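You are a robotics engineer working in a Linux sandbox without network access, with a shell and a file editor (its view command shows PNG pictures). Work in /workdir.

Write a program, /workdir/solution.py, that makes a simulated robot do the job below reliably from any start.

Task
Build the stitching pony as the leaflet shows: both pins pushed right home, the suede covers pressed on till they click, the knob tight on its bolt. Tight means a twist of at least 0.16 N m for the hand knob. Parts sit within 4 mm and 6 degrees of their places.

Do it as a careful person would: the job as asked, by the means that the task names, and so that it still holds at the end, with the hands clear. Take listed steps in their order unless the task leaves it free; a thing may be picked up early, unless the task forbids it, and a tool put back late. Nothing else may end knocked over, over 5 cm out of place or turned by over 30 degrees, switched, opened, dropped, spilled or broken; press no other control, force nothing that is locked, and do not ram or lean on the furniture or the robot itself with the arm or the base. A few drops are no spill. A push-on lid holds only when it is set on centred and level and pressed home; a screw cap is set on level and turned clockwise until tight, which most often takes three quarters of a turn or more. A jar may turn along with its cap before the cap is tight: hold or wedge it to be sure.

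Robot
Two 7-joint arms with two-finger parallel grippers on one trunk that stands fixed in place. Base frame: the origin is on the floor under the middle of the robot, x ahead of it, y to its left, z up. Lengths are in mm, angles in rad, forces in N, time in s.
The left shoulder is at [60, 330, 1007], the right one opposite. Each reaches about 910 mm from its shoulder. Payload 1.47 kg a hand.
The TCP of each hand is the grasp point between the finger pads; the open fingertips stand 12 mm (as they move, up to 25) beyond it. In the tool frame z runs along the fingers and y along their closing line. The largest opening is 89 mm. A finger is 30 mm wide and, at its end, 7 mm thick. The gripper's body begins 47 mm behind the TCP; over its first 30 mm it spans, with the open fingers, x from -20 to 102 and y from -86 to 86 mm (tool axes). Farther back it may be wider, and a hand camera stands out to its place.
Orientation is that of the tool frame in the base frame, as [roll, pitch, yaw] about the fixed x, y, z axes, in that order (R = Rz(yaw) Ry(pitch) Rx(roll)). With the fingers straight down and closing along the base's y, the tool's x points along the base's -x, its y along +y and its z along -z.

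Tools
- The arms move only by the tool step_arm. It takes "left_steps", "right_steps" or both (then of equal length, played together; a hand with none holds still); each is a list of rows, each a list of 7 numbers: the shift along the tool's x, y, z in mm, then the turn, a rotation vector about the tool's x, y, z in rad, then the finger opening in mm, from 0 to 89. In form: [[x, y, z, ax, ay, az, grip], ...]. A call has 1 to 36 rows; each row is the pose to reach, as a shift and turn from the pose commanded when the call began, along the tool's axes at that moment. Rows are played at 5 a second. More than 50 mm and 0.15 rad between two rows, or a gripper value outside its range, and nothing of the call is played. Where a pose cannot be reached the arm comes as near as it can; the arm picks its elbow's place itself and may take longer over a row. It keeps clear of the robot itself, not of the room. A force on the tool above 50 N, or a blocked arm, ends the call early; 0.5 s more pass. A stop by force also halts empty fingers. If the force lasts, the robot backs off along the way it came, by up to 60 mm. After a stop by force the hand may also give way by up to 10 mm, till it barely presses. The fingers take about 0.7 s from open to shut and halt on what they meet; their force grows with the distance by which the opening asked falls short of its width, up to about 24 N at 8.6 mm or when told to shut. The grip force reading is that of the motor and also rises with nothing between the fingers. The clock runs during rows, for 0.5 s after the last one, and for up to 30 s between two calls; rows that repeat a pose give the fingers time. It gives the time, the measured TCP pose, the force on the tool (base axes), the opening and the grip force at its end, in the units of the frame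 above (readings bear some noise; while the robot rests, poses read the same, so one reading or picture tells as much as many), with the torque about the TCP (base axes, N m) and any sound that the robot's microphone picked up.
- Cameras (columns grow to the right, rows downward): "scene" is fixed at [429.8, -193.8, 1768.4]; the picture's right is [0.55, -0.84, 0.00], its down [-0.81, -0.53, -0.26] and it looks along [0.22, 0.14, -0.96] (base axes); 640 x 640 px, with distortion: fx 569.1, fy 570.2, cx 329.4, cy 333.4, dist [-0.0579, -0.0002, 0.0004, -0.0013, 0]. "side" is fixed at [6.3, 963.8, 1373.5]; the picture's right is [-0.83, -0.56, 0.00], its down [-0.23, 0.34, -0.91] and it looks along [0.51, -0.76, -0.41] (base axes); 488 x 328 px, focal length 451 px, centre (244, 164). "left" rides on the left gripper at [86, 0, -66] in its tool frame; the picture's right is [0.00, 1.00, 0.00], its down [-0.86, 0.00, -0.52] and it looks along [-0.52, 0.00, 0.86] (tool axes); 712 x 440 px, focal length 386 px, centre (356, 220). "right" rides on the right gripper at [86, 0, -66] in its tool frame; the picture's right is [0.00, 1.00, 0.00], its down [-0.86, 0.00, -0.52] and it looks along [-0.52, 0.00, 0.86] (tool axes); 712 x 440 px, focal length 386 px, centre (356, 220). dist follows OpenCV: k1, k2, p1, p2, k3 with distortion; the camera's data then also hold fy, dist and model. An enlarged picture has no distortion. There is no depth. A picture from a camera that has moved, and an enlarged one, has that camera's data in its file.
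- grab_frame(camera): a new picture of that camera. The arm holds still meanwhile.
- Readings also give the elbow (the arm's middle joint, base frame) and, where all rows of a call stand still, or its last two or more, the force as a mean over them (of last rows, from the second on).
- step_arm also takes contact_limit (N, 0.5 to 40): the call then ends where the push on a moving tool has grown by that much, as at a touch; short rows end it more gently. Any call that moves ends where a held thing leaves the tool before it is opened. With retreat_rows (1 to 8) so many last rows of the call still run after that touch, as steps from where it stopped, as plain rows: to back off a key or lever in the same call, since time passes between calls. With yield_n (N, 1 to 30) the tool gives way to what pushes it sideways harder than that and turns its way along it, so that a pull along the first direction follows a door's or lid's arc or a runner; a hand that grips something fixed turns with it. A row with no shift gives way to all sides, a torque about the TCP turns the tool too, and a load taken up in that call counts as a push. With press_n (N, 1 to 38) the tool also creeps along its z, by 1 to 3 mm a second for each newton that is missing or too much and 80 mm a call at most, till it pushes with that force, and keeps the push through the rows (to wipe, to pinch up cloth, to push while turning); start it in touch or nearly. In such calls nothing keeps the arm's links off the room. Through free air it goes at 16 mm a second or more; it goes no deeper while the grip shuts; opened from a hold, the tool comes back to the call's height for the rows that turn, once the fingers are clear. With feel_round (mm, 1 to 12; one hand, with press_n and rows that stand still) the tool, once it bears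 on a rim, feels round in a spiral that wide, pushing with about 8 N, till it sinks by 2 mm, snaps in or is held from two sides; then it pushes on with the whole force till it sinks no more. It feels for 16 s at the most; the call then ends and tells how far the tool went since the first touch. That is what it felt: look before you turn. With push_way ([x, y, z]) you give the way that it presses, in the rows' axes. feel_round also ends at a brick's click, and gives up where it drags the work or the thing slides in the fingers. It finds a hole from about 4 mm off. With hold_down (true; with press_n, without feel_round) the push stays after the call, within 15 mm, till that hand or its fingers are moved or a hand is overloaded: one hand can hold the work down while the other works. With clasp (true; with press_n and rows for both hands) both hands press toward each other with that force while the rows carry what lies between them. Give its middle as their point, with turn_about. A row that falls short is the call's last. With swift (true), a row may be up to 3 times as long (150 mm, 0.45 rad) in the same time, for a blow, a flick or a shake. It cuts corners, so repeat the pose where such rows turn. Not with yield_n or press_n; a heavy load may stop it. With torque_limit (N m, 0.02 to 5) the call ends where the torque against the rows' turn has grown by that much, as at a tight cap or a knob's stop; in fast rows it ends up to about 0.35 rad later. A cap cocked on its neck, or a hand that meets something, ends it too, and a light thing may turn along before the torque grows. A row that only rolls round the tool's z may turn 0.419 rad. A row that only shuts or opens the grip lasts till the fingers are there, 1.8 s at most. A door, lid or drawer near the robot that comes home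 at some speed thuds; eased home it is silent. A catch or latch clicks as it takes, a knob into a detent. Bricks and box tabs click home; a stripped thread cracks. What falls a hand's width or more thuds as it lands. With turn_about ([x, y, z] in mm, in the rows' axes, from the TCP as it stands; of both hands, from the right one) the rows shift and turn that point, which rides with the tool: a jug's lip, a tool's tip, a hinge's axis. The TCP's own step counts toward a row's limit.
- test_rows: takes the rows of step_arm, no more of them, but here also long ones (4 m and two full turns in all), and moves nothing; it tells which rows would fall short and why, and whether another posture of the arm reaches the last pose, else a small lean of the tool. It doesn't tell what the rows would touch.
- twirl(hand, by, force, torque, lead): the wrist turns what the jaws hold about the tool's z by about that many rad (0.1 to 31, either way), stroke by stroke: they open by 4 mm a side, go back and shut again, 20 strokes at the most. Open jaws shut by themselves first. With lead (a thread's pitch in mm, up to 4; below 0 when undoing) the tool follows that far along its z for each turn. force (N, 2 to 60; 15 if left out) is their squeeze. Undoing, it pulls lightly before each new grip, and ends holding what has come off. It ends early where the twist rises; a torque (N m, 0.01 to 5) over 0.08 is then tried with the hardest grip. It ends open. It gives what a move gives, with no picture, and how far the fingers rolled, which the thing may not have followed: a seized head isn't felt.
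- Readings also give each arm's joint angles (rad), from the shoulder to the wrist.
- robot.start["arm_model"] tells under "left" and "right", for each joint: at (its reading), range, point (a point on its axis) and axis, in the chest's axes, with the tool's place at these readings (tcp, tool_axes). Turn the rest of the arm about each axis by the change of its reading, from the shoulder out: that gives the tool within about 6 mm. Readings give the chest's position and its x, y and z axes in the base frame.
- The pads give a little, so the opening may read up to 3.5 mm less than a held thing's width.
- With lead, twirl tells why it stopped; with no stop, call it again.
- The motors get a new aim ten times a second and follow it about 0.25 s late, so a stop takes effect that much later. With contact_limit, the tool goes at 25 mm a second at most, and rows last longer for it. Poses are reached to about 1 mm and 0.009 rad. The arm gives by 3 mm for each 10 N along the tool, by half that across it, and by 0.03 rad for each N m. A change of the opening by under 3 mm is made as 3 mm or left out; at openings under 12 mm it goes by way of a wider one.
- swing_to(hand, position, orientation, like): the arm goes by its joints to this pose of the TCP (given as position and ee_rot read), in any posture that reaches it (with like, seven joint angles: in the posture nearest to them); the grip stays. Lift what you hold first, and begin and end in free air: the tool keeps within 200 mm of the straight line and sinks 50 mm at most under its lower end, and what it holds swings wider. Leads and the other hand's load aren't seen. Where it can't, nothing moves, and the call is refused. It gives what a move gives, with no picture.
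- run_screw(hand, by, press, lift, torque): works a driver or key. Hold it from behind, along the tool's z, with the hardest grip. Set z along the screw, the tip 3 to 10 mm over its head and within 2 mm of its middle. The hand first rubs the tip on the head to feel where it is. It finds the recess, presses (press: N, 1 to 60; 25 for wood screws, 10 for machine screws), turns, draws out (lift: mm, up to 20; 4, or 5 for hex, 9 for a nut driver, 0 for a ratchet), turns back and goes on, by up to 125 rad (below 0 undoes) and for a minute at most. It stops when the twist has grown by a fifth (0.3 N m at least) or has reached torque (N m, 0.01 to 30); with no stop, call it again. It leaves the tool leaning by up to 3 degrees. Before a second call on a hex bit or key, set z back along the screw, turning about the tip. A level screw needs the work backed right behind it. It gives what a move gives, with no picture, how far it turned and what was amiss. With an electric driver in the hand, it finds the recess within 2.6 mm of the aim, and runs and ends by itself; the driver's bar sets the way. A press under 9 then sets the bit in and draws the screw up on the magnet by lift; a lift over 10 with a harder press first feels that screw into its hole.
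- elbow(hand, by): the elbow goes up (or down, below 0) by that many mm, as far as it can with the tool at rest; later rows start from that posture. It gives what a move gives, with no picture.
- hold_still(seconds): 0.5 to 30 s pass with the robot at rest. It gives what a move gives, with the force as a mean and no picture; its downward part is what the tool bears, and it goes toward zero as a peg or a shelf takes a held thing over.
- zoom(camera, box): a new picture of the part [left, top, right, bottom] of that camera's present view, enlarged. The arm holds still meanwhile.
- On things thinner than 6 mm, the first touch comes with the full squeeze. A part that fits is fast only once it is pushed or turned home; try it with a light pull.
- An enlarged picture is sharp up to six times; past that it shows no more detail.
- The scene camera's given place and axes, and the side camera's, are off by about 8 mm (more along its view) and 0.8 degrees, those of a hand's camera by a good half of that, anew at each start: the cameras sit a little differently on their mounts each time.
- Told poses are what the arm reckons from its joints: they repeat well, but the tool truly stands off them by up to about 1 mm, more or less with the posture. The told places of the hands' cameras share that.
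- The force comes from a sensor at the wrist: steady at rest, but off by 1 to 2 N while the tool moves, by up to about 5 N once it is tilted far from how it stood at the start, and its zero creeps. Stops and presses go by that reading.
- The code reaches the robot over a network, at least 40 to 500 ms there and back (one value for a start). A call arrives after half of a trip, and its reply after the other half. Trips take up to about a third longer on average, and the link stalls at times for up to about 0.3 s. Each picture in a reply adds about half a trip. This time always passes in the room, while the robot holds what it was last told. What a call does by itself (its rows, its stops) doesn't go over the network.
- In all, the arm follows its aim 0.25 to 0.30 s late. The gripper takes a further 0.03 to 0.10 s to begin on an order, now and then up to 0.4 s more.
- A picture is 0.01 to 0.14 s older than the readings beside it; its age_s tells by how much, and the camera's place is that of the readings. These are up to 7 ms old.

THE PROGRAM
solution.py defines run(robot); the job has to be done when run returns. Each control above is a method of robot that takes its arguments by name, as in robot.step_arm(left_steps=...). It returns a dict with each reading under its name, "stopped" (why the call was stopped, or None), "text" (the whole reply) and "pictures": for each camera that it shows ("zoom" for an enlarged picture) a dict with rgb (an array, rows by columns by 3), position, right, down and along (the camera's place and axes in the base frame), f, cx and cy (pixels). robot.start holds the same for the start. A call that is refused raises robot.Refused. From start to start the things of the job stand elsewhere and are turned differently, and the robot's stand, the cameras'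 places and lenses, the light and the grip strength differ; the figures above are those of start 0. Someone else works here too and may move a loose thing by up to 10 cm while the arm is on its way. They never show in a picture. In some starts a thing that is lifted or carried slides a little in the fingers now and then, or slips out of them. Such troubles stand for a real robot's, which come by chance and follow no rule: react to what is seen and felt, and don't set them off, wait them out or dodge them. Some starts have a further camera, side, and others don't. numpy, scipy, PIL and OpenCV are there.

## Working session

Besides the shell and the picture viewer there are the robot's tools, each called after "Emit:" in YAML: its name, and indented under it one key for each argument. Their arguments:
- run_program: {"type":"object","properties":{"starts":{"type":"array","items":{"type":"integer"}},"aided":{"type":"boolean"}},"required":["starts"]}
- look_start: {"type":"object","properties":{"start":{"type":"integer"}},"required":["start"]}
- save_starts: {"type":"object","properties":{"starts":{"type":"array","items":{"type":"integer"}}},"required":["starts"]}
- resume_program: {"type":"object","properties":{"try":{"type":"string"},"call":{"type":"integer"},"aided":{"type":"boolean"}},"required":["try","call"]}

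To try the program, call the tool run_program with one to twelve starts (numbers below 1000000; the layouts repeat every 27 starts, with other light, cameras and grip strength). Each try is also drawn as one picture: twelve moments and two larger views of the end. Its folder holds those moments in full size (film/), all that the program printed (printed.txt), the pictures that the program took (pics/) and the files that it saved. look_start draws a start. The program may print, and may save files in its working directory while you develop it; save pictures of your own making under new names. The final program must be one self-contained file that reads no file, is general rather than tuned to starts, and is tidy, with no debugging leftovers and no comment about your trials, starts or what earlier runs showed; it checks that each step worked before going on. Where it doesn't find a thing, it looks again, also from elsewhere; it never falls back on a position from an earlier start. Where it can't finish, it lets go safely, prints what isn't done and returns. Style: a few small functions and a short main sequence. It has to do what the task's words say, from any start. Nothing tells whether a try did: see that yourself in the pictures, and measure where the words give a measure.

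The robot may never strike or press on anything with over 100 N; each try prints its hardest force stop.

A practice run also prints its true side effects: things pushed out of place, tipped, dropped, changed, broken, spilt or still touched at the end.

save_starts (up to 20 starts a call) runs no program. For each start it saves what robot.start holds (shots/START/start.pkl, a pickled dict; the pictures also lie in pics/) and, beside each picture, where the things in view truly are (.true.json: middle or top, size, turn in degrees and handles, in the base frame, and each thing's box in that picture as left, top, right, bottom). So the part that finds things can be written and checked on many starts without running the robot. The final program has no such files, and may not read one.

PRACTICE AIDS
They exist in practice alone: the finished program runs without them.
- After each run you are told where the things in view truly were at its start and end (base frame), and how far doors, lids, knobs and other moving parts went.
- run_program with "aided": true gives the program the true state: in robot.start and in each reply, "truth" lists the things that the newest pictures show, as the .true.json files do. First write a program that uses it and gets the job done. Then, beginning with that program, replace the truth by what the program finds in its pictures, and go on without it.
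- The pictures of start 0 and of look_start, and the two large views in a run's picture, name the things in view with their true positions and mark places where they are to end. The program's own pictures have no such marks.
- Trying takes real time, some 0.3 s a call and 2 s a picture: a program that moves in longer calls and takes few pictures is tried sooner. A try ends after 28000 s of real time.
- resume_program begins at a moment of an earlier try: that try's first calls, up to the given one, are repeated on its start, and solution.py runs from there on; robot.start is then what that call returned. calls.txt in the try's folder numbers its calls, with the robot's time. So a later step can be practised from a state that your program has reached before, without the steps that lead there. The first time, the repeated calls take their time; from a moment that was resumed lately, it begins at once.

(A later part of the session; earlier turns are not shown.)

```bash
cd /workdir; cat src/i_seats.py src/j_hands.py
```

```text
# ---------------------------------------------------------------- where the parts go

# On the base: the place, the way in, how deep that is, the part that receives it and the one to hold against the push.
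FITS = {
    "spacer": (shift(0, 0, 18), -Z, 40, "base", None),
    "jaw": (shift(-23.3, 0, 26), -Z, 48, "base", None),
    "pin": (frame(X, Y, (-43.6, 12, 43)), X, 74, "base", "base"),
    "cover": (shift(-9.3, 0, 196.5), -Z, 20, "jaw", None),
    "bolt": (frame(X, Y, (-31.3, 0, 125)), X, 85.5, "jaw", "base"),
    "washer": (frame(X, Y, (34.1, 0, 125)), -X, 22.9, "bolt", "bolt"),
    "knob": (frame(X, Y, (46.5, 0, 125)), -X, 7.7, "bolt", "bolt"),
    "wax": (shift(100, 0, 6), -Z, 12, "base", None),
    "post": (shift(-100, 0, 6), -Z, 12, "base", None),
    "reel": (shift(-100, 0, 18), -Z, 58, "post", None)}
SPARE = {"washer": 3.3}  # how far the fingers may keep a part from its place
STANDOFF = 14
STROKE = rad(120)

# Where the boards hold parts: the board, the place on it and how deep that is.
HOLDERS = {
    "jaw": [("jaw board", shift(x, 85, 9) @ S, 28) for x in (-70, 20) for S in spins(2)],
    "pin": [("jaw board", frame(X, Z, (-75, -25, 25)), 6), ("parts board", frame(-X, Z, (69.7, -95, 25)), 6)],
    "bolt": [("jaw board", frame(X, Z, (-46, -95.3, 25)), 6)],
    "washer": [("parts board", frame(X, Z, (-75.5, -15, 23)), 7)]}

# Which of its own directions may point up when a part is set down for a new grasp, if not just z.
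STANDS = {"spacer": (Z, -Z, X, Y), "cover": (Z, -Z, X), "pin": (X, Z), "bolt": (X, Z), "knob": (Z, -Z), "post": (Z, X)}


class Seat:
    """A place for a part, on a carrier or else on the table. The host is the part that receives it."""

    def __init__(self, cell, kind, place, carrier=None, way=-Z, depth=0, host=None, steady=None, price=0):
        self.kind, self.place, self.carrier, self.way, self.depth = kind, place, carrier, way, depth
        self.host, self.steady, self.price = host or carrier, steady, price
        self.spare = SPARE.get(kind, 0) if host else 0
        self.arms = cell.arms if not steady else [cell.left if self.axis[1] < 0 else cell.right]

    @property
    def axis(self):
        return self.carrier.T[:3, :3] @ self.way if self.carrier else self.way

    @property
    def T(self):
        T = self.carrier.T @ self.place if self.carrier else self.place
        if self.host is self.carrier:
            return T
        off = apply(self.host.T @ inv(self.carrier.T @ self.host.place), self.mouth(T)) - self.mouth(T)
        return shift(off - (off @ self.axis) * self.axis) @ T

    def mouth(self, T):
        """Where the part first meets its host on the way to this pose."""
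        return T[:3, 3] + self.axis * ((SHAPES[self.kind].corners @ T[:3, :3].T @ self.axis).max() - self.depth)

    def short(self, thing):
        """How far the part stands out of the seat; infinite if it isn't in line with it."""
        short = (apply(self.T, thing.shape.middle) - thing.middle) @ self.axis
        stray = thing.shape.distance(apply(inv(self.T) @ shift(short * self.axis) @ thing.T, thing.shape.corners)).max()
        return short if stray < 6 and short > -14 else np.inf

    def station(self, arm, thing, choice=None, T=None):
        T = shift(-self.spare * self.axis) @ (self.T if T is None else T)
        station = Station(arm, thing, T, -(self.depth + STANDOFF) * self.axis, choice)
        if self.kind == "knob" and self.steady:
            off_axis = norm(np.cross(station.tools[..., :3, 3] - self.T[:3, 3], self.axis), axis=-1)
            station.prices[(off_axis > 1) | (station.tools[..., :3, 2] @ self.axis < 0.999)] = np.inf
            station.stroke = STROKE
        return station


def open_seats(cell, kind):
    """The places on the pony where a part of this kind is still missing."""
    place, way, depth, host, steady = FITS[kind]
    seats = []
    for S in spins(PARTS.count(kind)):
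        if not any(np.allclose(thing.place, S @ place) for thing in cell.built(kind)):
            hosts = sorted(cell.built(host), key=lambda thing: norm((thing.place - S @ place)[:3, 3]))
            seats.append(Seat(cell, kind, S @ place, cell.base, apply(S, way), depth, hosts[0], steady and cell.built(steady)[0]))
    return seats


def base_price(cell, T):
    """How ill a pose suits the base: it is best between the boards and across the robot, with the post's end to the left."""
    (front, middle), (post,), (x, y, z) = table_front(cell), cell.loose("post"), T[:3, 3]
    room = gap(apply(T, cell.base.shape.spread(6)), cell.known(cell.base), 20, False).min()
    askew = norm(rotvec(T @ turn(np.pi / 2 * Z))) + abs(z - TABLE) / 10
    return (abs(x - max(front + 75, 530)) / 25 + abs(y - middle) / 30 + 8 * askew + max(70 - abs(x - post.middle[0]), 0) / 20
            + (20 / room if room > 3 else 50))


def base_seats(cell):
    front, middle = table_front(cell)
    poses = [shift(max(front + 75, 530) + x, middle + y, TABLE) @ turn((yaw - np.pi / 2) * Z)
             for x, y, yaw in itertools.product(range(-20, 200, 10), range(-30, 31, 10), (0, -0.15, 0.15))]
    return sorted([Seat(cell, "base", T, price=base_price(cell, T)) for T in poses], key=lambda seat: seat.price)[:3]


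def standing(shape, up):
    """The pose in which the shape rests at the origin on the side opposite to up."""
    planes, weight = ConvexHull(shape.corners).equations, shape.skin.mean(0)
    down = planes[(planes[:, :3] @ up / -(planes[:, :3] @ weight + planes[:, 3])).argmin(), :3]
    T = inv(frame(-down, X + Y + Z, shape.middle))
    return shift(0, 0, -lowest(shape, T[None])[0]) @ T


def free_spots(cell, thing):
    """Points on the table or on a board, in different regions, each with the radius of the free room round it."""
    front, middle = table_front(cell)
    origin, free = np.array([front, middle - 500]), np.pad(np.ones((240, 498), np.uint8), 1)
    for other in cell.known(thing):
        for k, hull in enumerate(other.shape.hulls):
            outline = cv2.convexHull(((apply(other.T, hull.points)[:, :2] - origin)[:, ::-1] / 2).astype(np.int32))
            cv2.drawContours(free, [outline], 0, 0, 1 if other.kind in BOARDS and k == 0 else cv2.FILLED)
    room = 2 * cv2.distanceTransform(free, cv2.DIST_L2, 5).ravel()
    points = origin + 2 * np.indices(free.shape).reshape(2, -1).T
    anchors = [(540, middle + y) for y in (-330, -180, 180, 330)] + [(660, middle + y) for y in (-130, 0, 130)]
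    for k in {(np.minimum(room, 65) - norm(points - anchor, axis=1) / 4).argmax() for anchor in anchors}:
        on_board = gap(np.r_[points[k], TABLE + 4], boards(cell), table=False) < 0
        yield np.r_[points[k], TABLE + 9 * on_board], room[k]


def stages(cell, thing):
    """Seats where a part can wait for a new grasp."""
    if thing is cell.base:
        return base_seats(cell)
    seats, spots = [], list(free_spots(cell, thing))
    for up in STANDS.get(thing.kind, (Z,)):
        T = standing(thing.shape, up)
        radius = norm(apply(T, thing.shape.corners)[:, :2], axis=1).max()
        tippy = apply(T, thing.shape.corners)[:, 2].max() / radius / 2
        seats += [Seat(cell, thing.kind, shift(spot) @ S @ T, price=tippy + 60 / room)
                  for spot, room in spots if room > radius + 6 for S in spins(12)]
    for kind, place, depth in HOLDERS.get(thing.kind, ()):
        seat = Seat(cell, thing.kind, place, cell.loose(kind)[0], depth=depth)
        if seat.short(thing) > 5 and gap(apply(seat.T, thing.shape.skin), cell.known(thing, seat.carrier), table=False).min() > 4:
            seats.append(seat)
    return seats


def plan_via_stage(cell, thing, starts, ends):
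    """A plan that sets the part down so that a second grasp can serve one of the end stations, or at least is likelier to."""
    def outlook(seat):
        there, on = (min([(offers[seat][s.arm] + s.prices.min(0)).min() for s in stations], default=0) for stations in (starts, ends))
        return seat.price + there + min(on, 12 + sum(min(offer.min(), 5) for offer in offers[seat].values()))

    seats, fallback = stages(cell, thing), None
    offers = {seat: {arm: seat.station(arm, thing).prices.min(0) + grasps(thing.kind)[2] for arm in cell.arms} for seat in seats}
    for seat in seats:
        seat.price += cell.random.random()
    for _ in range(min(len(seats), 16)):
        seats.remove(seat := min(seats, key=outlook))
        stations = {arm: seat.station(arm, thing) for arm in cell.arms}
        if plan := cheapest([(start, stations[start.arm]) for start in starts]):
            if not ends or cheapest([(stations[end.arm], end) for end in ends]):
                return plan, seat
            fallback = fallback or (plan, seat)
        for other in seats:
            other.price += norm(apply(other.T, thing.shape.middle) - apply(seat.T, thing.shape.middle)) < 30
    return fallback


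def way_out(thing, seats):
    """The shift that frees a part: back along its way in if it is part way into a seat, else upward."""
    for seat in seats:
        if seat.short(thing) < seat.depth:
            return -(seat.depth + STANDOFF - seat.short(thing)) * seat.axis
    return 60 * Z


def plan_move(cell, thing, seats):
    """A plan that takes the part to the first of the seats that one grasp can serve, else to a stage, and that seat."""
    starts = {arm: Station(arm, thing, thing.T, way_out(thing, seats)) for arm in cell.arms}
    ends = [[seat.station(arm, thing) for arm in seat.arms] for seat in seats]
    for seat, stations in zip(seats, ends):
        if plan := cheapest([(starts[end.arm], end) for end in stations]):
            return plan, seat
    return plan_via_stage(cell, thing, list(starts.values()), ends and ends[0])


def shoves(thing, way):
    """The poses of the shut hand, in the part's frame, at which the fingertips stand low behind it for a push this way."""
    leans = np.vstack([Z] + [apply(frame(Z, way), ring(lean, 1, 8)) for lean in (0.4, 0.9, 1.6)])
    tools = (np.array([frame(-lean, way) for lean in leans])[:, None] @ spins(12)).reshape(-1, 4, 4)
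    tips, corners = carry(tools, fingers(0).corners), apply(thing.T, thing.shape.corners)
    low = tips[..., 2:] < tips[..., 2:].min(1, keepdims=True) + 1.5
    tools[:, :3, 3] = np.r_[thing.middle[:2], corners[:, 2].min() + 2.5] - (tips * low).sum(1) / low.sum(1)
    coming = carry(tools, np.vstack([hand_points(0, 8) - back * Z for back in (0, 20, 40)]))
    ahead = np.where(coming[..., 2] < corners[:, 2].max() + 2, coming @ way, -np.inf).max(1)
    tools[:, :3, 3] -= np.outer(ahead + 3 - (corners @ way).min(), way)
    tools = np.vstack([shift(aside * np.cross(Z, way)) @ tools[ahead < thing.middle @ way + 30] for aside in (0, 7, -7)])
    return inv(thing.T) @ tools, np.zeros(len(tools)), 3 * np.abs(tools[:, :3, 0] @ way) + 6 * np.arange(len(tools)) / len(tools)


def plan_shove(cell, thing):
    """A plan that pushes a part toward the open table with the fingertips, if there is any."""
    stations, others = [], cell.known(thing)
    for way in ring(55, 0, 12):
        track = carry([shift(share * way + 2 * Z) @ thing.T for share in (0.1, 0.3, 0.6, 1)], thing.shape.skin)
        if gap(track, others).min() > -1.5 and track[-1, :, 0].min() > cell.front:
            room = gap(track[-1], [other for other in others if other.kind not in BOARDS], 50, False).min()
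            for arm in cell.arms:
                stations.append(station := Station(arm, thing, thing.T, way, shoves(thing, unit(way))))
                station.prices[0] += (50 - room) / 10 + cell.random.random()
                station.prices[1:] = np.inf
    return stations and cheapest([(station, station) for station in stations])


def burden(cell, thing):
    """A loose part that lies on this one, if there is any."""
    rising = carry([shift(0, 0, z) @ thing.T for z in (6, 12, 20, 30)], thing.shape.skin)
    for other in cell.loose(*RESTS):
        if other is not thing and other.sure and gap(rising, [other], table=False).min() < min(gap(apply(thing.T, thing.shape.skin), [other], table=False).min() - 1, -2):
            return other


def neighbour(cell, thing):
    """A loose part that stands close to this one, if there is any."""
    near = [other for other in cell.loose(*RESTS) if other is not thing and other.sure
            and gap(apply(thing.T, thing.shape.skin), [other], 40, False).min() < 35]
    return near[cell.random.integers(len(near))] if near else None


def next_part(cell, kind):
    """The loose part of this kind to take next, and the open seats in the order that leaves its twin the nearer one."""
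    def rank(thing):
        entered = any(seat.short(thing) < seat.depth for seat in seats)
        return not entered, not thing.sure, bool(burden(cell, thing)), thing.T[2, 2] > 0.995, -thing.T[2, 0]

    seats = open_seats(cell, kind)
    thing, *twins = sorted(cell.loose(kind), key=rank)
    sign, point = (-1, twins[0].middle) if twins and twins[0].sure else (1, thing.middle)
    return thing, sorted(seats, key=lambda seat: sign * norm(seat.T[:3, 3] - point))


# ---------------------------------------------------------------- taking, measuring and letting go

NUDGED = trust((0.004, 0.004, 0.03), (2, 2, 1))
DRIFT = trust(0.003, 1.5)
FINE = (4, 2.5, 1.5, 1.2)


def recheck(cell, thing, views, weight, poses=()):
    """Correct a thing's pose by the views, and make sure that it is still there, or at one of the other poses."""
    copy, others = cell.looks_of(thing)
    copy = best_fit([copy, *map(copy.at, poses)], views, weight, FINE, others).thing
    lenses = {view.lens: DRIFT for view in views if view.lens.kind == "own lens" and thing.kind in ("base", *BOARDS)}
    fit({copy: weight, **lenses}, views, (6, *FINE) if lenses else FINE[1:], others)
    if (confirmed(copy, views, others) - 0.42).sum() < -5:
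        thing.sure = thing.place is not None
        raise Trouble(f"the {thing.kind} isn't where it was")
    cell.move(thing, copy.T)


def see_load(arm, views, seat):
    """Measure how the load sits between the fingers: about as it did, unless its own camera and all views together clearly show that it has slid."""
    thing, pads, others = arm.load, (fingertip(arm.span) - 8) * Z, arm.cell.known(arm.load)
    slips = [np.eye(4)] + [turn(s * angle * Y, pads) for s in SIDES for angle in (0.15, 0.35)]
    slips += [shift(6 * s * way) for s in SIDES for way in (X, Z)]
    skew = 0.003 if thing.kind in ("spacer", "jaw", "cover") else 0.03
    weight = trust((skew, 0.12, skew), (3, 0.5, 3), arm.T, apply(arm.T, pads) - thing.middle)
    kept = best_fit([thing.at(thing.T)], views, 20 * weight, FINE, others)
    slid = best_fit([thing.at(arm.T @ slip @ arm.hold) for slip in slips], views, weight, FINE, others, thing)
    possible = seat.short(slid.thing) < np.inf or gap(apply(slid.thing.T, thing.shape.skin), others).min() > -3
    own = [(confirmed(match.thing, views[:1], others) - 0.45).sum() for match in (kept, slid)]
    clear = min(slid.evidence - kept.evidence, own[1] - own[0]) > (8 if len(views) > 1 else 30)
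    thing.T = (slid if possible and clear else kept).thing.T
    arm.carry(thing)


def see_seat(arm, seat):
    """Measure the seat's carrier and host in new pictures, and give these."""
    cell, views, mouth = arm.cell, [arm.picture()], seat.mouth(seat.T)
    if seat.carrier:
        views += [] if arm.other.parked else [arm.other.picture()]
        if in_sight(mouth[None], cell.scene.eye, arm.body()[:2] + arm.other.body()[:2], 5)[0]:
            views.append(cell.picture(mouth, 120))
        for view in views[1:]:
            view.lens = Thing("own lens", view.lens.T, view.lens.shape)
        recheck(cell, seat.carrier, views, NUDGED, [shift(by * seat.axis) @ seat.carrier.T for by in (6, 12) if seat.steady])
    if seat.host is not seat.carrier:
        host, play = seat.host, 2 if seat.host.kind == "bolt" else 1
        host.T = seat.carrier.T @ host.place
        slides = [host.T @ shift(-by * Z) for by in (2, 5, 8, 12) if host.kind == "bolt" and arm.other.span is None]
        recheck(cell, host, views, trust(0.015 * play, 0.5 * play, lever=host.T[:3, 3] - host.middle), slides)
    return views


def watch(arm, seat):
    """Bring the idle hand's camera to where it sees the seat's mouth from the side that the working hand's camera can't tell."""
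    mouth, side = seat.mouth(seat.T), arm.T[:3, 1] if seat.axis[2] < -0.5 else np.cross(Z, seat.axis)
    side = unit(side * (1, 1, 0)) * np.sign(side @ (arm.other.chain.shoulder - mouth))
    with contextlib.suppress(Trouble):
        arm.other.look(mouth - 12 * seat.axis, 190, side + 0.45 * Z + 0.5 * unit(arm.T[:3, 2] * (1, 1, 0)) * (not seat.steady))


def grip(plan, thing):
    """Shut the hand on a thing as planned, after a last look at it."""
    arm, grasp = plan.arm, inv(thing.T) @ plan.start
    arm.open(opening(plan.width))
    arm.go(*plan.source.path(plan.start), but=[thing])
    recheck(arm.cell, thing, [arm.picture()], trust(0.02, 1))
    tool = thing.T @ grasp
    arm.line(tool @ shift(0, 0, -30), 20) or arm.line(tool, 4, contact_limit=7)
    if norm((arm.T - tool)[:3, 3]) < 3:
        arm.open(0)
        if abs(arm.width - plan.width) < 3.5:
            arm.span = arm.width
            return grasp
    arm.open(opening(plan.width))
    arm.line(tool @ shift(0, 0, -HOVER), 15)
    raise Trouble(f"the {arm.name} hand got no good hold on the {thing.kind}")


def pick(plan, thing):
    arm = plan.arm
    arm.other.park()
    grasp = grip(plan, thing)
    thing.T = arm.T @ inv(grasp)
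    arm.carry(thing)
    if stopped := arm.line(shift(plan.source.way) @ arm.aim, 8):
        raise Trouble(f"the {thing.kind} doesn't come free: {stopped}")


def shove(plan, thing):
    arm, (hover, tool, away) = plan.arm, plan.source.path(plan.start)
    arm.other.park()
    arm.open(0)
    arm.go(hover, tool, away, but=[thing])
    arm.line(tool, 4, contact_limit=7) or arm.line(away, 4, contact_limit=5)
    thing.T = shift((arm.T - tool)[:3, 3] * (1, 1, 0)) @ thing.T
    arm.line(shift(-4 * unit(plan.source.way)) @ arm.aim @ shift(0, 0, -HOVER), 12)


def steady(arm, thing):
    """Hold a part of the pony, with the fingers side by side so that they don't lift it. The bolt is held right home."""
    station = Station(arm, thing, thing.T, 0 * Z)
    station.prices += 3 * np.abs(station.tools[..., 2, 1])
    if not (plan := cheapest([(station, station)])):
        raise Trouble(f"the {arm.name} hand can't get at the {thing.kind}")
    grip(plan, thing)
    arm.reserve(arm.T)
    if thing.kind == "bolt":
        home = arm.cell.base.T @ thing.place
        arm.line(shift((0.5 - (inv(home) @ thing.T)[2, 3]) * home[:3, 2]) @ arm.aim, 2)


def let_go(arm):
    width, arm.span = arm.span, None
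    arm.carry(None)
    arm.open(opening(width))
    arm.line(arm.aim @ shift(0, 0, -HOVER), 12)
    arm.reserve()
```

```bash
cd /workdir; cat src/f_arms.py src/g_grasps.py; cat /tmp/far.py
```

```text
# ---------------------------------------------------------------- the arms

class Trouble(Exception):
    """A step didn't work."""


class Refusal(Trouble):
    """The robot wouldn't carry out a call."""


class Cell:
    """The robot's last readings and what is known of the things on the table."""

    def __init__(self, robot):
        self.robot, self.state, self.things, self.snapping = robot, dict(robot.start), [], None
        self.front = 0
        self.left, self.right = self.arms = Arm(self, "left"), Arm(self, "right")
        self.left.other, self.right.other = self.right, self.left
        self.scene, self.random = View(robot.start["pictures"]["scene"], lens()), np.random.default_rng(0)

    def call(self, control, **arguments):
        try:
            reply = getattr(self.robot, control)(**arguments)
        except self.robot.Refused as refusal:
            raise Refusal(f"{control} was refused: {refusal}") from None
        self.state.update(reply)
        if self.snapping and "heard: snap" in reply["text"]:
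            self.snapping.fast = True
        return reply

    def known(self, *but):
        return [thing for thing in self.things if thing.sure and thing not in but]

    def loose(self, *kinds):
        return [thing for thing in self.things if thing.kind in kinds and thing.place is None]

    def built(self, *kinds):
        return [thing for thing in self.things if thing.kind in kinds and thing.place is not None]

    def riders(self, thing):
        return self.built(*RESTS) if thing.kind == "base" else []

    def looks_of(self, thing):
        """A copy of the thing to look for, in one piece with what is built on it, and the other things that may hide it."""
        riders = self.riders(thing)
        return Thing(thing.kind, thing.T, self.pony if riders else None), self.known(thing, *riders)

    def add(self, part, place):
        """Note that a part is built."""
        part.place = place
        parts = [(inv(self.base.T) @ thing.T, thing.shape) for thing in self.built("base", *RESTS)]
        self.pony = Shape([apply(T, hull.points) for T, shape in parts for hull in shape.hulls],
                          [(apply(T, loop), T[:3, :3] @ normal) for T, shape in parts for loop, normal in shape.marks])

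    def move(self, thing, T):
        """Note a thing's new pose; what is built on it goes with it."""
        for rider in self.riders(thing):
            rider.T = T @ inv(thing.T) @ rider.T
        thing.T = T

    def picture(self, middle, radius):
        """What the fixed camera sees round a point."""
        pixel, depth = self.scene.project(middle)
        half = radius * self.scene.f / depth
        corners = np.clip([pixel - half, pixel + half], 0, self.scene.levels[0].shape[1::-1])
        picture = self.call("zoom", camera="scene", box=corners.astype(int).ravel().tolist())["pictures"]["zoom"]
        return View(picture, self.scene.lens, self.left.body() + self.right.body())


class Arm:
    def __init__(self, cell, name):
        self.cell, self.name, self.lens = cell, name, lens()
        self.chain = Chain(cell.state["arm_model"][name], cell.state["chest position"])
        self.grip, self.load, self.hold, self.span, self.claim = 89.0, None, None, None, []
        self.T = self.aim = self.reading()
        self.mount = inv(self.T) @ View(cell.state["pictures"][name], self.lens).told

    def read(self, key):
        return np.array(self.cell.state[f"{self.name}_{key}"])

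    def reading(self):
        return pose(Rotation.from_euler("xyz", self.read("ee_rot")).as_matrix(), self.read("position"))

    @property
    def joints(self):
        return self.read("joint angles")

    @property
    def width(self):
        return int(np.clip(self.read("width").round(), 0, 89))

    def body(self):
        balls = Balls(self.chain.forward(self.joints)[1], Chain.RADII)
        return [Thing("arm", np.eye(4), balls), Thing("palm", self.T, palm(self.width)), Thing("fingers", self.T, fingers(self.width))]

    def reserve(self, *poses):
        """Keep the other arm out of the room that this one needs to go to these poses."""
        self.claim = [part.at(shift(T[:3, 3] - self.T[:3, 3]) @ part.T) for T in poses for part in self.body()]

    def obstacles(self, *but):
        return self.cell.known(self.load, *but) + self.other.body() + self.other.claim

    def carry(self, thing):
        self.load, self.hold = thing, thing and inv(self.T) @ thing.T

    def settle(self, T):
        """Note where the tool is, and with it the load, unless that has slipped out."""
        self.T = T
        if self.load:
            self.load.T = T @ self.hold
            if self.width < max(self.span - 6, self.span / 2):
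                lost, self.load, self.span = self.load, None, None
                lost.sure = False
                raise Trouble(f"the {lost.kind} slipped out of the {self.name} hand")

    def step(self, poses, **options):
        """Play the poses in one call. Gives the reason if that ended early."""
        start, end = self.aim, poses[-1]
        rows = [[*D[:3, 3].tolist(), *rotvec(D).tolist(), self.grip] for D in inv(start) @ poses]
        reply = self.cell.call("step_arm", **{self.name + "_steps": rows}, **options)
        T, way, stopped = self.reading(), end[:3, 3] - start[:3, 3], reply["stopped"]
        if stopped and "row's line" in stopped:
            self.aim = blend(start, end, (T[:3, 3] - start[:3, 3]) @ way / (way @ way + 1e-9))
        elif stopped or "press_n" in options or norm(T[:3, 3] - end[:3, 3]) > 6 or norm(rotvec(inv(T) @ end)) > 0.05:
            self.aim, stopped = T, stopped or "out of reach" in reply["text"] and "a pose was out of reach"
        elif end is not start:
            self.aim = blend(end, T, 0.3)
        if reply["stopped"]:
            self.other.aim = self.other.reading()
        self.settle(T)
        return stopped

    def play(self, poses, **options):
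        for chunk in np.array_split(poses, (len(poses) + 35) // 36):
            if stopped := self.step(chunk, **options):
                return stopped

    def line(self, T, pace=35, **options):
        """Move straight to the pose, by so many mm a row, but only as far as the wrist stays clear."""
        D = inv(self.aim) @ T
        count = int(max(norm(D[:3, 3]) / pace, norm(rotvec(D)) / 0.12)) + 1
        poses = np.array([blend(self.aim, T, k / count) for k in range(count + 1)])
        wrist = carry(poses @ inv(self.aim), self.chain.forward(self.joints)[1][6:])
        room = (gap(wrist, self.cell.known(self.load), 70) - Chain.RADII[6:]).min(1)
        free = poses[np.minimum.accumulate(room) >= min(room[0] - 0.5, 1)][1:]
        stopped = self.play(free, **options) if len(free) else None
        return stopped or ("the wrist has no room" if len(free) < count else None)

    def open(self, width):
        if width != self.grip:
            self.grip = float(width)
            self.step([self.aim])

    def posture(self, poses, obstacles):
        """The price and joint angles of the best posture at the first pose from which the other poses can follow."""
        prices, later = np.zeros(1), None
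        for T in poses[::-1]:
            joints = self.chain.inverse(T)[::2]
            if not len(joints):
                return np.inf, None
            balls = self.chain.forward(joints)[1]
            room = (gap(balls, obstacles, 110) - Chain.RADII).min(1)
            own = self.chain.awkwardness(joints, balls) + np.where(room > 4, np.maximum(40 - room, 0) / 15, np.inf)
            prices = own / len(poses) + (0 if later is None else (prices + 2 * cdist(joints, later, "chebyshev") ** 2).min(1))
            later = joints
        best = (prices + 0.08 * np.abs(later - self.joints).sum(1)).argmin()
        return prices[best], later[best]

    def room(self, tools, obstacles):
        """The least gap between the hand or its load and the obstacles, at each of these poses."""
        points = hand_points(self.width, 14)
        if self.load:
            points = np.r_[points, apply(self.hold, self.load.shape.spread(10))]
        return gap(carry(tools, points), obstacles).min(1)

    def clearance(self, joints, obstacles):
        """Per posture: the room to the obstacles and to the other hand, and how far a load is over the table and below a safe height."""
        tools, balls = self.chain.forward(joints)
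        room = np.minimum(self.room(tools, obstacles), (gap(balls, obstacles, 100) - Chain.RADII).min(1))
        berth = gap(carry(tools, hand_points(self.width, 24)), self.other.body()[1:], 80, False).min(1)
        return np.c_[room, berth, tools[:, 0, 3] - self.cell.front, TABLE + 280 - tools[:, 2, 3]]

    def route(self, goal):
        """Postures that lead to the goal with room to spare all the way."""
        start, obstacles, random = self.joints, self.obstacles(), self.cell.random
        ends = self.clearance(np.array([start, goal]), obstacles)

        @functools.cache
        def free(a, b, wish):
            joints = np.linspace(nodes[a], nodes[b], int(np.abs(nodes[b] - nodes[a]).max() / 0.04) + 4)
            away = np.array([np.abs(joints - end).max(1) for end in (start, goal)])[..., None]
            needed = np.minimum((ends[:, None] - 2 + 1.3 * wish[0] * away).min(0)[:, :len(wish)], wish)
            return all((self.clearance(joints[k::4], obstacles)[:, :len(wish)] >= needed[k::4]).all() for k in (2, 0, 1, 3))

        nodes, blocked = [start, goal, self.chain.rest], collections.defaultdict(list)
        for end, lift in itertools.product((start, goal, (start + goal) / 2), ((0, 0, 50), (0, 0, 120), (0, 0, 200), (-90, 0, 220))):
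            found = self.chain.inverse(shift(lift) @ self.chain.forward(end)[0])
            nodes += list(found[np.argsort(norm(found - end, axis=1))[:1]])
        wishes = [(22, 55, 0, 0)] * 2 + [(22, 55, 0)] * 2 if self.load else []
        for wish, spread in zip(wishes + [(22, 55)] * 3 + [(12,)] * 3, itertools.cycle((0.2, 0.35, 0.6, 0.8))):
            lengths = cdist(nodes, nodes) + 0.3
            for _ in range(60):
                for a, b in blocked[wish]:
                    lengths[a, b] = lengths[b, a] = np.inf
                route, before = [0], dijkstra(lengths, indices=1, return_predecessors=True)[1]
                while before[route[-1]] >= 0:
                    route.append(before[route[-1]])
                if route[-1] != 1:
                    break
                bad = next((edge for edge in zip(route, route[1:]) if not free(*edge, wish)), None)
                if not bad:
                    return [nodes[k] for k in route]
                blocked[wish].append(bad)
            more = start + random.random((60, 1)) * (goal - start) + random.normal(0, spread, (60, 7))
            more = more[self.chain.allows(more)]
            nodes += list(more[(self.clearance(more, obstacles)[:, :len(wish)] >= np.add(wish, 7)).all(1)][:12]) if len(more) else []
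        raise Trouble(f"the {self.name} arm finds no free way")

    def trace(self, goal):
        """The tool's poses, a row apart, on the way of the joints to a posture."""
        tools = self.chain.forward(np.linspace(self.joints, goal, 200))[0]
        turns = np.arccos(np.clip((np.einsum("nij,nij->n", tools[1:, :3, :3], tools[:-1, :3, :3]) - 1) / 2, -1, 1))
        lengths = np.maximum(norm(np.diff(tools[:, :3, 3], axis=0), axis=1) / 44, turns / 0.125)
        lengths = np.cumsum(np.maximum(lengths, np.abs(goal - self.joints).max() / 199 / 0.18))
        return tools[np.searchsorted(lengths, np.linspace(0, lengths[-1], int(lengths[-1]) + 2))]

    def legs(self, route):
        """Postures along the route, so close that the tool goes nearly straight between them and the robot seeks no way of its own."""
        for a, b in zip(route, route[1:]):
            points = self.chain.forward(np.linspace(a, b, 9))[0][:, :3, 3]
            bow = points - np.linspace(points[0], points[-1], 9)
            yield from np.linspace(a, b, int(np.sqrt(max(norm(bow, axis=1).max() / 70, -bow[:, 2].min() / 20))) + 2)[1:]

    def swing(self, goal):
        """Travel to a posture by the joints; where that is refused, lead the tool along the same way."""
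        for joints in self.legs(self.route(goal)):
            T = self.chain.forward(joints)[0]
            try:
                stopped = self.cell.call("swing_to", hand=self.name, position=T[:3, 3].tolist(), like=joints.tolist(),
                                         orientation=Rotation.from_matrix(T[:3, :3]).as_euler("xyz").tolist())["stopped"]
                self.aim = self.reading()
                self.settle(self.aim)
            except Refusal:
                stopped = self.play(self.trace(joints))
            if stopped:
                raise Trouble(f"the {self.name} arm was stopped: {stopped}")

    def go(self, *poses, but=()):
        """Travel to the first pose, in a posture that also suits the others."""
        price, joints = self.posture(poses, self.obstacles(*but))
        if price == np.inf:
            raise Trouble(f"a pose is beyond the {self.name} arm")
        self.swing(joints)

    @property
    def parked(self):
        return norm(self.T[:3, 3] - self.chain.forward(self.chain.rest)[0][:3, 3]) < 30

    def park(self):
        if not self.parked:
            self.swing(self.chain.rest)

    def back_off(self):
        """Move a little way up or back, to where there is the most room."""
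        ways = unit([Z, Z - 0.9 * self.T[:3, 2], -self.T[:3, 2]])
        way = max(ways, key=lambda way: self.room([shift(k * way) @ self.T for k in (4, 8, 15, 25, 50)], self.obstacles()).sum())
        self.line(shift(50 * way) @ self.aim, 5, contact_limit=15)

    def picture(self):
        view = View(self.cell.call("grab_frame", camera=self.name)["pictures"][self.name], self.lens)
        self.settle(view.told @ inv(self.mount))
        view.blockers = self.body()[2:] + self.other.body()
        return view

    def look(self, target, distance, direction=Z):
        """Bring the camera to where it sees the target from about this distance and direction."""
        obstacles, options = self.obstacles(), []
        screens = [t for t in obstacles if t not in self.other.claim and gap(target, [t], table=False) > 5]
        sides = np.vstack([Z] + [ring(np.sin(a), np.cos(a), 16) for a in rad([15, 30, 45, 60, 75])])
        eyes = np.vstack([target + k * distance * sides for k in (1, 1.25, 1.6)])
        prices = 3 * norm(unit(eyes - target) - unit(direction), axis=1) + 2 * norm(eyes - target, axis=1) / distance
        prices += [5 * (not in_sight(target[None], eye, screens, 4)[0]) for eye in eyes]
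        rolls = spins(12) @ turn(-0.15 * X) @ inv(CAMERA)
        tools = (np.array([frame(target - eye, X, eye) for eye in eyes])[:, None] @ rolls).reshape(-1, 4, 4)
        prices = np.repeat(prices, len(rolls)) + self.chain.strain(tools) + np.maximum(-tools[:, 2, 0], 0)
        prices += 0.15 * (3 - np.einsum("nij,ij->n", tools[:, :3, :3], self.T[:3, :3]))
        prices[gap(carry(tools, hand_points(self.width, 24)), obstacles).min(1) < 28] = np.inf
        for k in np.argsort(prices)[:300]:
            if len(options) < 14 and prices[k] < np.inf:
                price, joints = self.posture([tools[k]], obstacles)
                if price < np.inf:
                    options.append((price + prices[k] + 0.3 * norm(joints - self.joints), joints))
        if not options:
            raise Trouble(f"the {self.name} camera finds no view")
        self.swing(min(options, key=lambda option: option[0])[1])
        return self.picture()


# ---------------------------------------------------------------- choosing grasps

def spins(count, middle=None):
    turns = [turn(2 * np.pi * k / count * Z) for k in range(count)]
    return np.array(turns + ([] if middle is None else [T @ turn(np.pi * X, middle * Z) for T in turns]))


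def across(degrees):
    return turn(rad(degrees) * Z)[:3, 0]


SYMMETRIES = {"base": spins(1), "spacer": spins(2), "jaw": spins(1), "pin": spins(18), "cover": spins(2), "bolt": spins(4),
              "washer": spins(18, 0), "knob": spins(6), "post": spins(12, 35), "wax": spins(18), "reel": spins(12, 23)}

# Where a part can be pinched: the point, the closing line, the width and a price.
PINCHES = {
    "base": [((x, 0, 46), Y, 75.5, abs(x) / 15) for x in (-30, 0, 30)] + [((0, s * 31.5, 48), Y, 12, 3) for s in SIDES]
            + [((s * 37.6, 0, 50), X, 12, 4) for s in SIDES],
    "spacer": [((0, 0, z), axis, width, 0) for z in (30, 46) for axis, width in ((Y, 50), (X, 30))] + [((0, 0, 28), Z, 56, 0)],
    "jaw": [((x, 0, z), Y, 50, abs(z - 105) / 50) for x, z in ((0, 65), (0, 90), (0, 115), (3, 140), (12, 160))]
           + [((0, y, 110), X, 16, 0.3) for y in (-15, 15)],
    "pin": [((0, 0, -11), Y, 18, 0), ((0, 0, 20), Y, 8, 1), ((0, 0, 38), Y, 8, 2)],
    "cover": [((0, 0, 15), Y, 54.5, 0), ((0, 0, 15), X, 14.5, 0.3), ((0, 0, 12), Z, 24.4, 0.3)],
    "bolt": [((0, 0, -5.5), across(a), 22, 0) for a in range(0, 90, 15)] + [((0, 0, 35), across(a), 8, 1) for a in (0, 30, 60)],
    "washer": [((0, 0, 0), Y, 27.4, 0), ((11, 0, 0), Z, 5.6, 1)],
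    "knob": [((0, 0, 19), axis, 35.8, 0) for axis in (X, Y)],
    "post": [((0, 0, z), Y, 10, 0) for z in (40, 58)],
    "wax": [((0, 0, 19), Y, 35.8, 0), ((0, 0, 21.5), Y, 35.8, 0.5)],
    "reel": [((0, 0, z), Y, 37, 0) for z in (23, 35)],
}
DEPTHS = {1.5: 4, 3.8: 1.2, 9: 0.3, 16: 0}
PLAY = 13
HOVER = 60


def opening(width):
    return int(min(width + PLAY, 89))


@functools.cache
def grasps(kind):
    """The tool poses in the part's frame at which the hand can come in and shut on it, with their widths and prices."""
    shape, found = SHAPES[kind], []
    for (point, axis, width, price), angle, roll, depth, aside in itertools.product(
            PINCHES[kind], rad(np.arange(0, 360, 15)), spins(2), DEPTHS, (-12, -7, 0, 7, 12)):
        T = frame(axis, X if axis[2] else Z, point) @ turn(angle * Z) @ frame(X, -Y) @ roll @ shift(aside, 0, depth - fingertip(width))
        coming = carry([T, T @ shift(0, 0, -25), T @ shift(0, 0, -HOVER)], hand_points(opening(width), 8)).reshape(-1, 3)
        if shape.distance(coming).min() > 2.5 and shape.distance(apply(T, hand_points(round(width) + 2, 8))).min() > 0.3:
            found.append((T, width, price + DEPTHS[depth] + abs(aside) / 15))
    return tuple(np.array(column) for column in zip(*found))


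class Station:
    """One arm's grasps on a part at one pose, which the part reaches or leaves by way of the given shift."""

    def __init__(self, arm, thing, T, way, choice=None):
        self.arm, self.way, self.stroke, self.obstacles = arm, way, 0, arm.cell.known(thing) + arm.other.claim
        local, self.widths, self.merits = choice or grasps(thing.kind)
        self.tools = (T @ SYMMETRIES[thing.kind])[:, None] @ local
        heights = (self.tools[..., 2, :3] @ palm(50).spread(40).T).min(-1) + self.tools[..., 2, 3] - TABLE
        self.prices = np.where(heights > 0, arm.chain.strain(self.tools), np.inf)
        self.sifted, self.checked = np.zeros((2, *self.prices.shape), bool)
        self.tightness = np.zeros(self.prices.shape)

    def squeeze(self, index, tools, points):
        """Raise the price of these grasps by how closely the hand's points pass the obstacles."""
        room = gap(carry(tools, points), self.obstacles, 10).reshape(np.size(index), -1).min(1)
        tightness = np.maximum(3 / np.maximum(room, 0.4), self.tightness.flat[index])
        self.prices.flat[index] += np.where(room < 0.4, np.inf, tightness - self.tightness.flat[index])
        self.tightness.flat[index] = tightness

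    def totals(self, other):
        return self.prices.min(0) + other.prices.min(0) + self.merits

    def sift(self, other):
        """Take a quick look at the room for the hand, for the grasps that might serve both stations."""
        fresh = (self.totals(other) < np.inf) & ~self.sifted
        for step, width in itertools.product((60, 20, 0), np.unique(self.widths)):
            some = np.flatnonzero(fresh & (self.prices < np.inf) & (self.widths == width))
            points = hand_points(opening(width), step) if step else fingertips(opening(width))
            for chunk in np.array_split(some, len(some) // 500 + 1) if len(some) else ():
                self.squeeze(chunk, self.tools.reshape(-1, 4, 4)[chunk], points)
        self.sifted |= fresh

    def path(self, tool):
        """The tool's poses on coming in empty, on turning to and fro if it has a stroke, and on leaving with the part."""
        turns = [tool @ turn(share * self.stroke * Z) for share in (0.5, 1, 0.5, 0) if self.stroke]
        return [tool @ shift(0, 0, -HOVER), tool, *turns, shift(self.way) @ tool]

    def best(self, grasp):
        """The price and tool pose of the cheapest way to use the grasp, after a closer look at it."""
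        index = self.prices[:, grasp].argmin(), grasp
        if not self.checked[index] and self.prices[index] < np.inf:
            self.checked[index], width = True, self.widths[grasp]
            hover, tool, *_, away = path = self.path(self.tools[index])
            flat = [np.ravel_multi_index(index, self.prices.shape)]
            self.squeeze(flat, [blend(tool, hover, k) for k in (0, 0.15, 0.4, 1)], hand_points(opening(width), 4))
            self.squeeze(flat, [blend(tool, away, k) for k in (0, 0.2, 0.5, 1)], hand_points(round(width), 4))
            swept = [T @ turn(angle * Z) for angle in np.arange(0, self.stroke + 0.1, 0.2) for T in (hover, tool)]
            wide = gap(carry([*swept, away], palm(opening(width)).skin), self.obstacles).min()
            tight = self.prices[index] == np.inf or wide < 5
            self.prices[index] += np.inf if tight else 15 / wide + self.arm.posture(path, self.obstacles)[0]
        return self.prices[index], self.tools[index]


Plan = collections.namedtuple("Plan", "price arm width source start target end")


def cheapest(pairs):
    """The plan with the best grasp that serves both stations of one of the pairs, if there is any."""
    for a, b in pairs:
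        a.sift(b)
        b.sift(a)
    best = None
    for count in range(300):
        a, b = min(pairs, key=lambda pair: pair[0].totals(pair[1]).min())
        grasp = a.totals(b).argmin()
        if a.totals(b)[grasp] >= (best.price - 0.6 - count / 30 if best else np.inf):
            break
        price, start = a.best(grasp)
        more, end = b.best(grasp) if price < np.inf else (0, None)
        if price + more + a.merits[grasp] < (best.price if best else np.inf):
            best = Plan(price + more + a.merits[grasp], a.arm, a.widths[grasp], a, start, b, end)
    return best
exec(open('/workdir/dev/rec.py').read())
import time
np.set_printoptions(precision=2,suppress=True,linewidth=200)
R=Run('037_start13')
ev=[r for r in R.recs if r['what']=='find' and r['n']==447][0]
cell,views,_=R.event(ev); cell.front=table_front(cell)[0]
w=cell.loose('washer')[0]; B=cell.base.T
for a in cell.arms:
    cell.state[a.name+'_joint angles']=a.chain.rest; a.T=a.aim=a.chain.forward(a.chain.rest)[0]
cases={f'far {x} yaw {y}':shift(x,-318,753.7)@turn(rad(y)*Z)@frame(Y,Z) for x in (938,) for y in (60,)}
cases.update({'on base':B@shift(62,20,20.8),'on base2':B@shift(62,0,20.8),'on base3':B@shift(58,-12,20.8),'recess':B@shift(100,2,8.8),'beside base':B@shift(0,60,2.8),'beside base2':B@shift(0,-60,2.8),'spacer top':B@shift(0,0,76.8)})
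for name,T in cases.items():
    w.T=T; t0=time.time(); p=plan_shove(cell,w)
    print(name,p and (round(p.price,1),p.arm.name,p.start[:3,2],p.start[:3,0],'way',B[:3,:3].T@p.source.way,'at',apply(inv(B),p.start[:3,3]+24*p.start[:3,2])),round(time.time()-t0,1))
```

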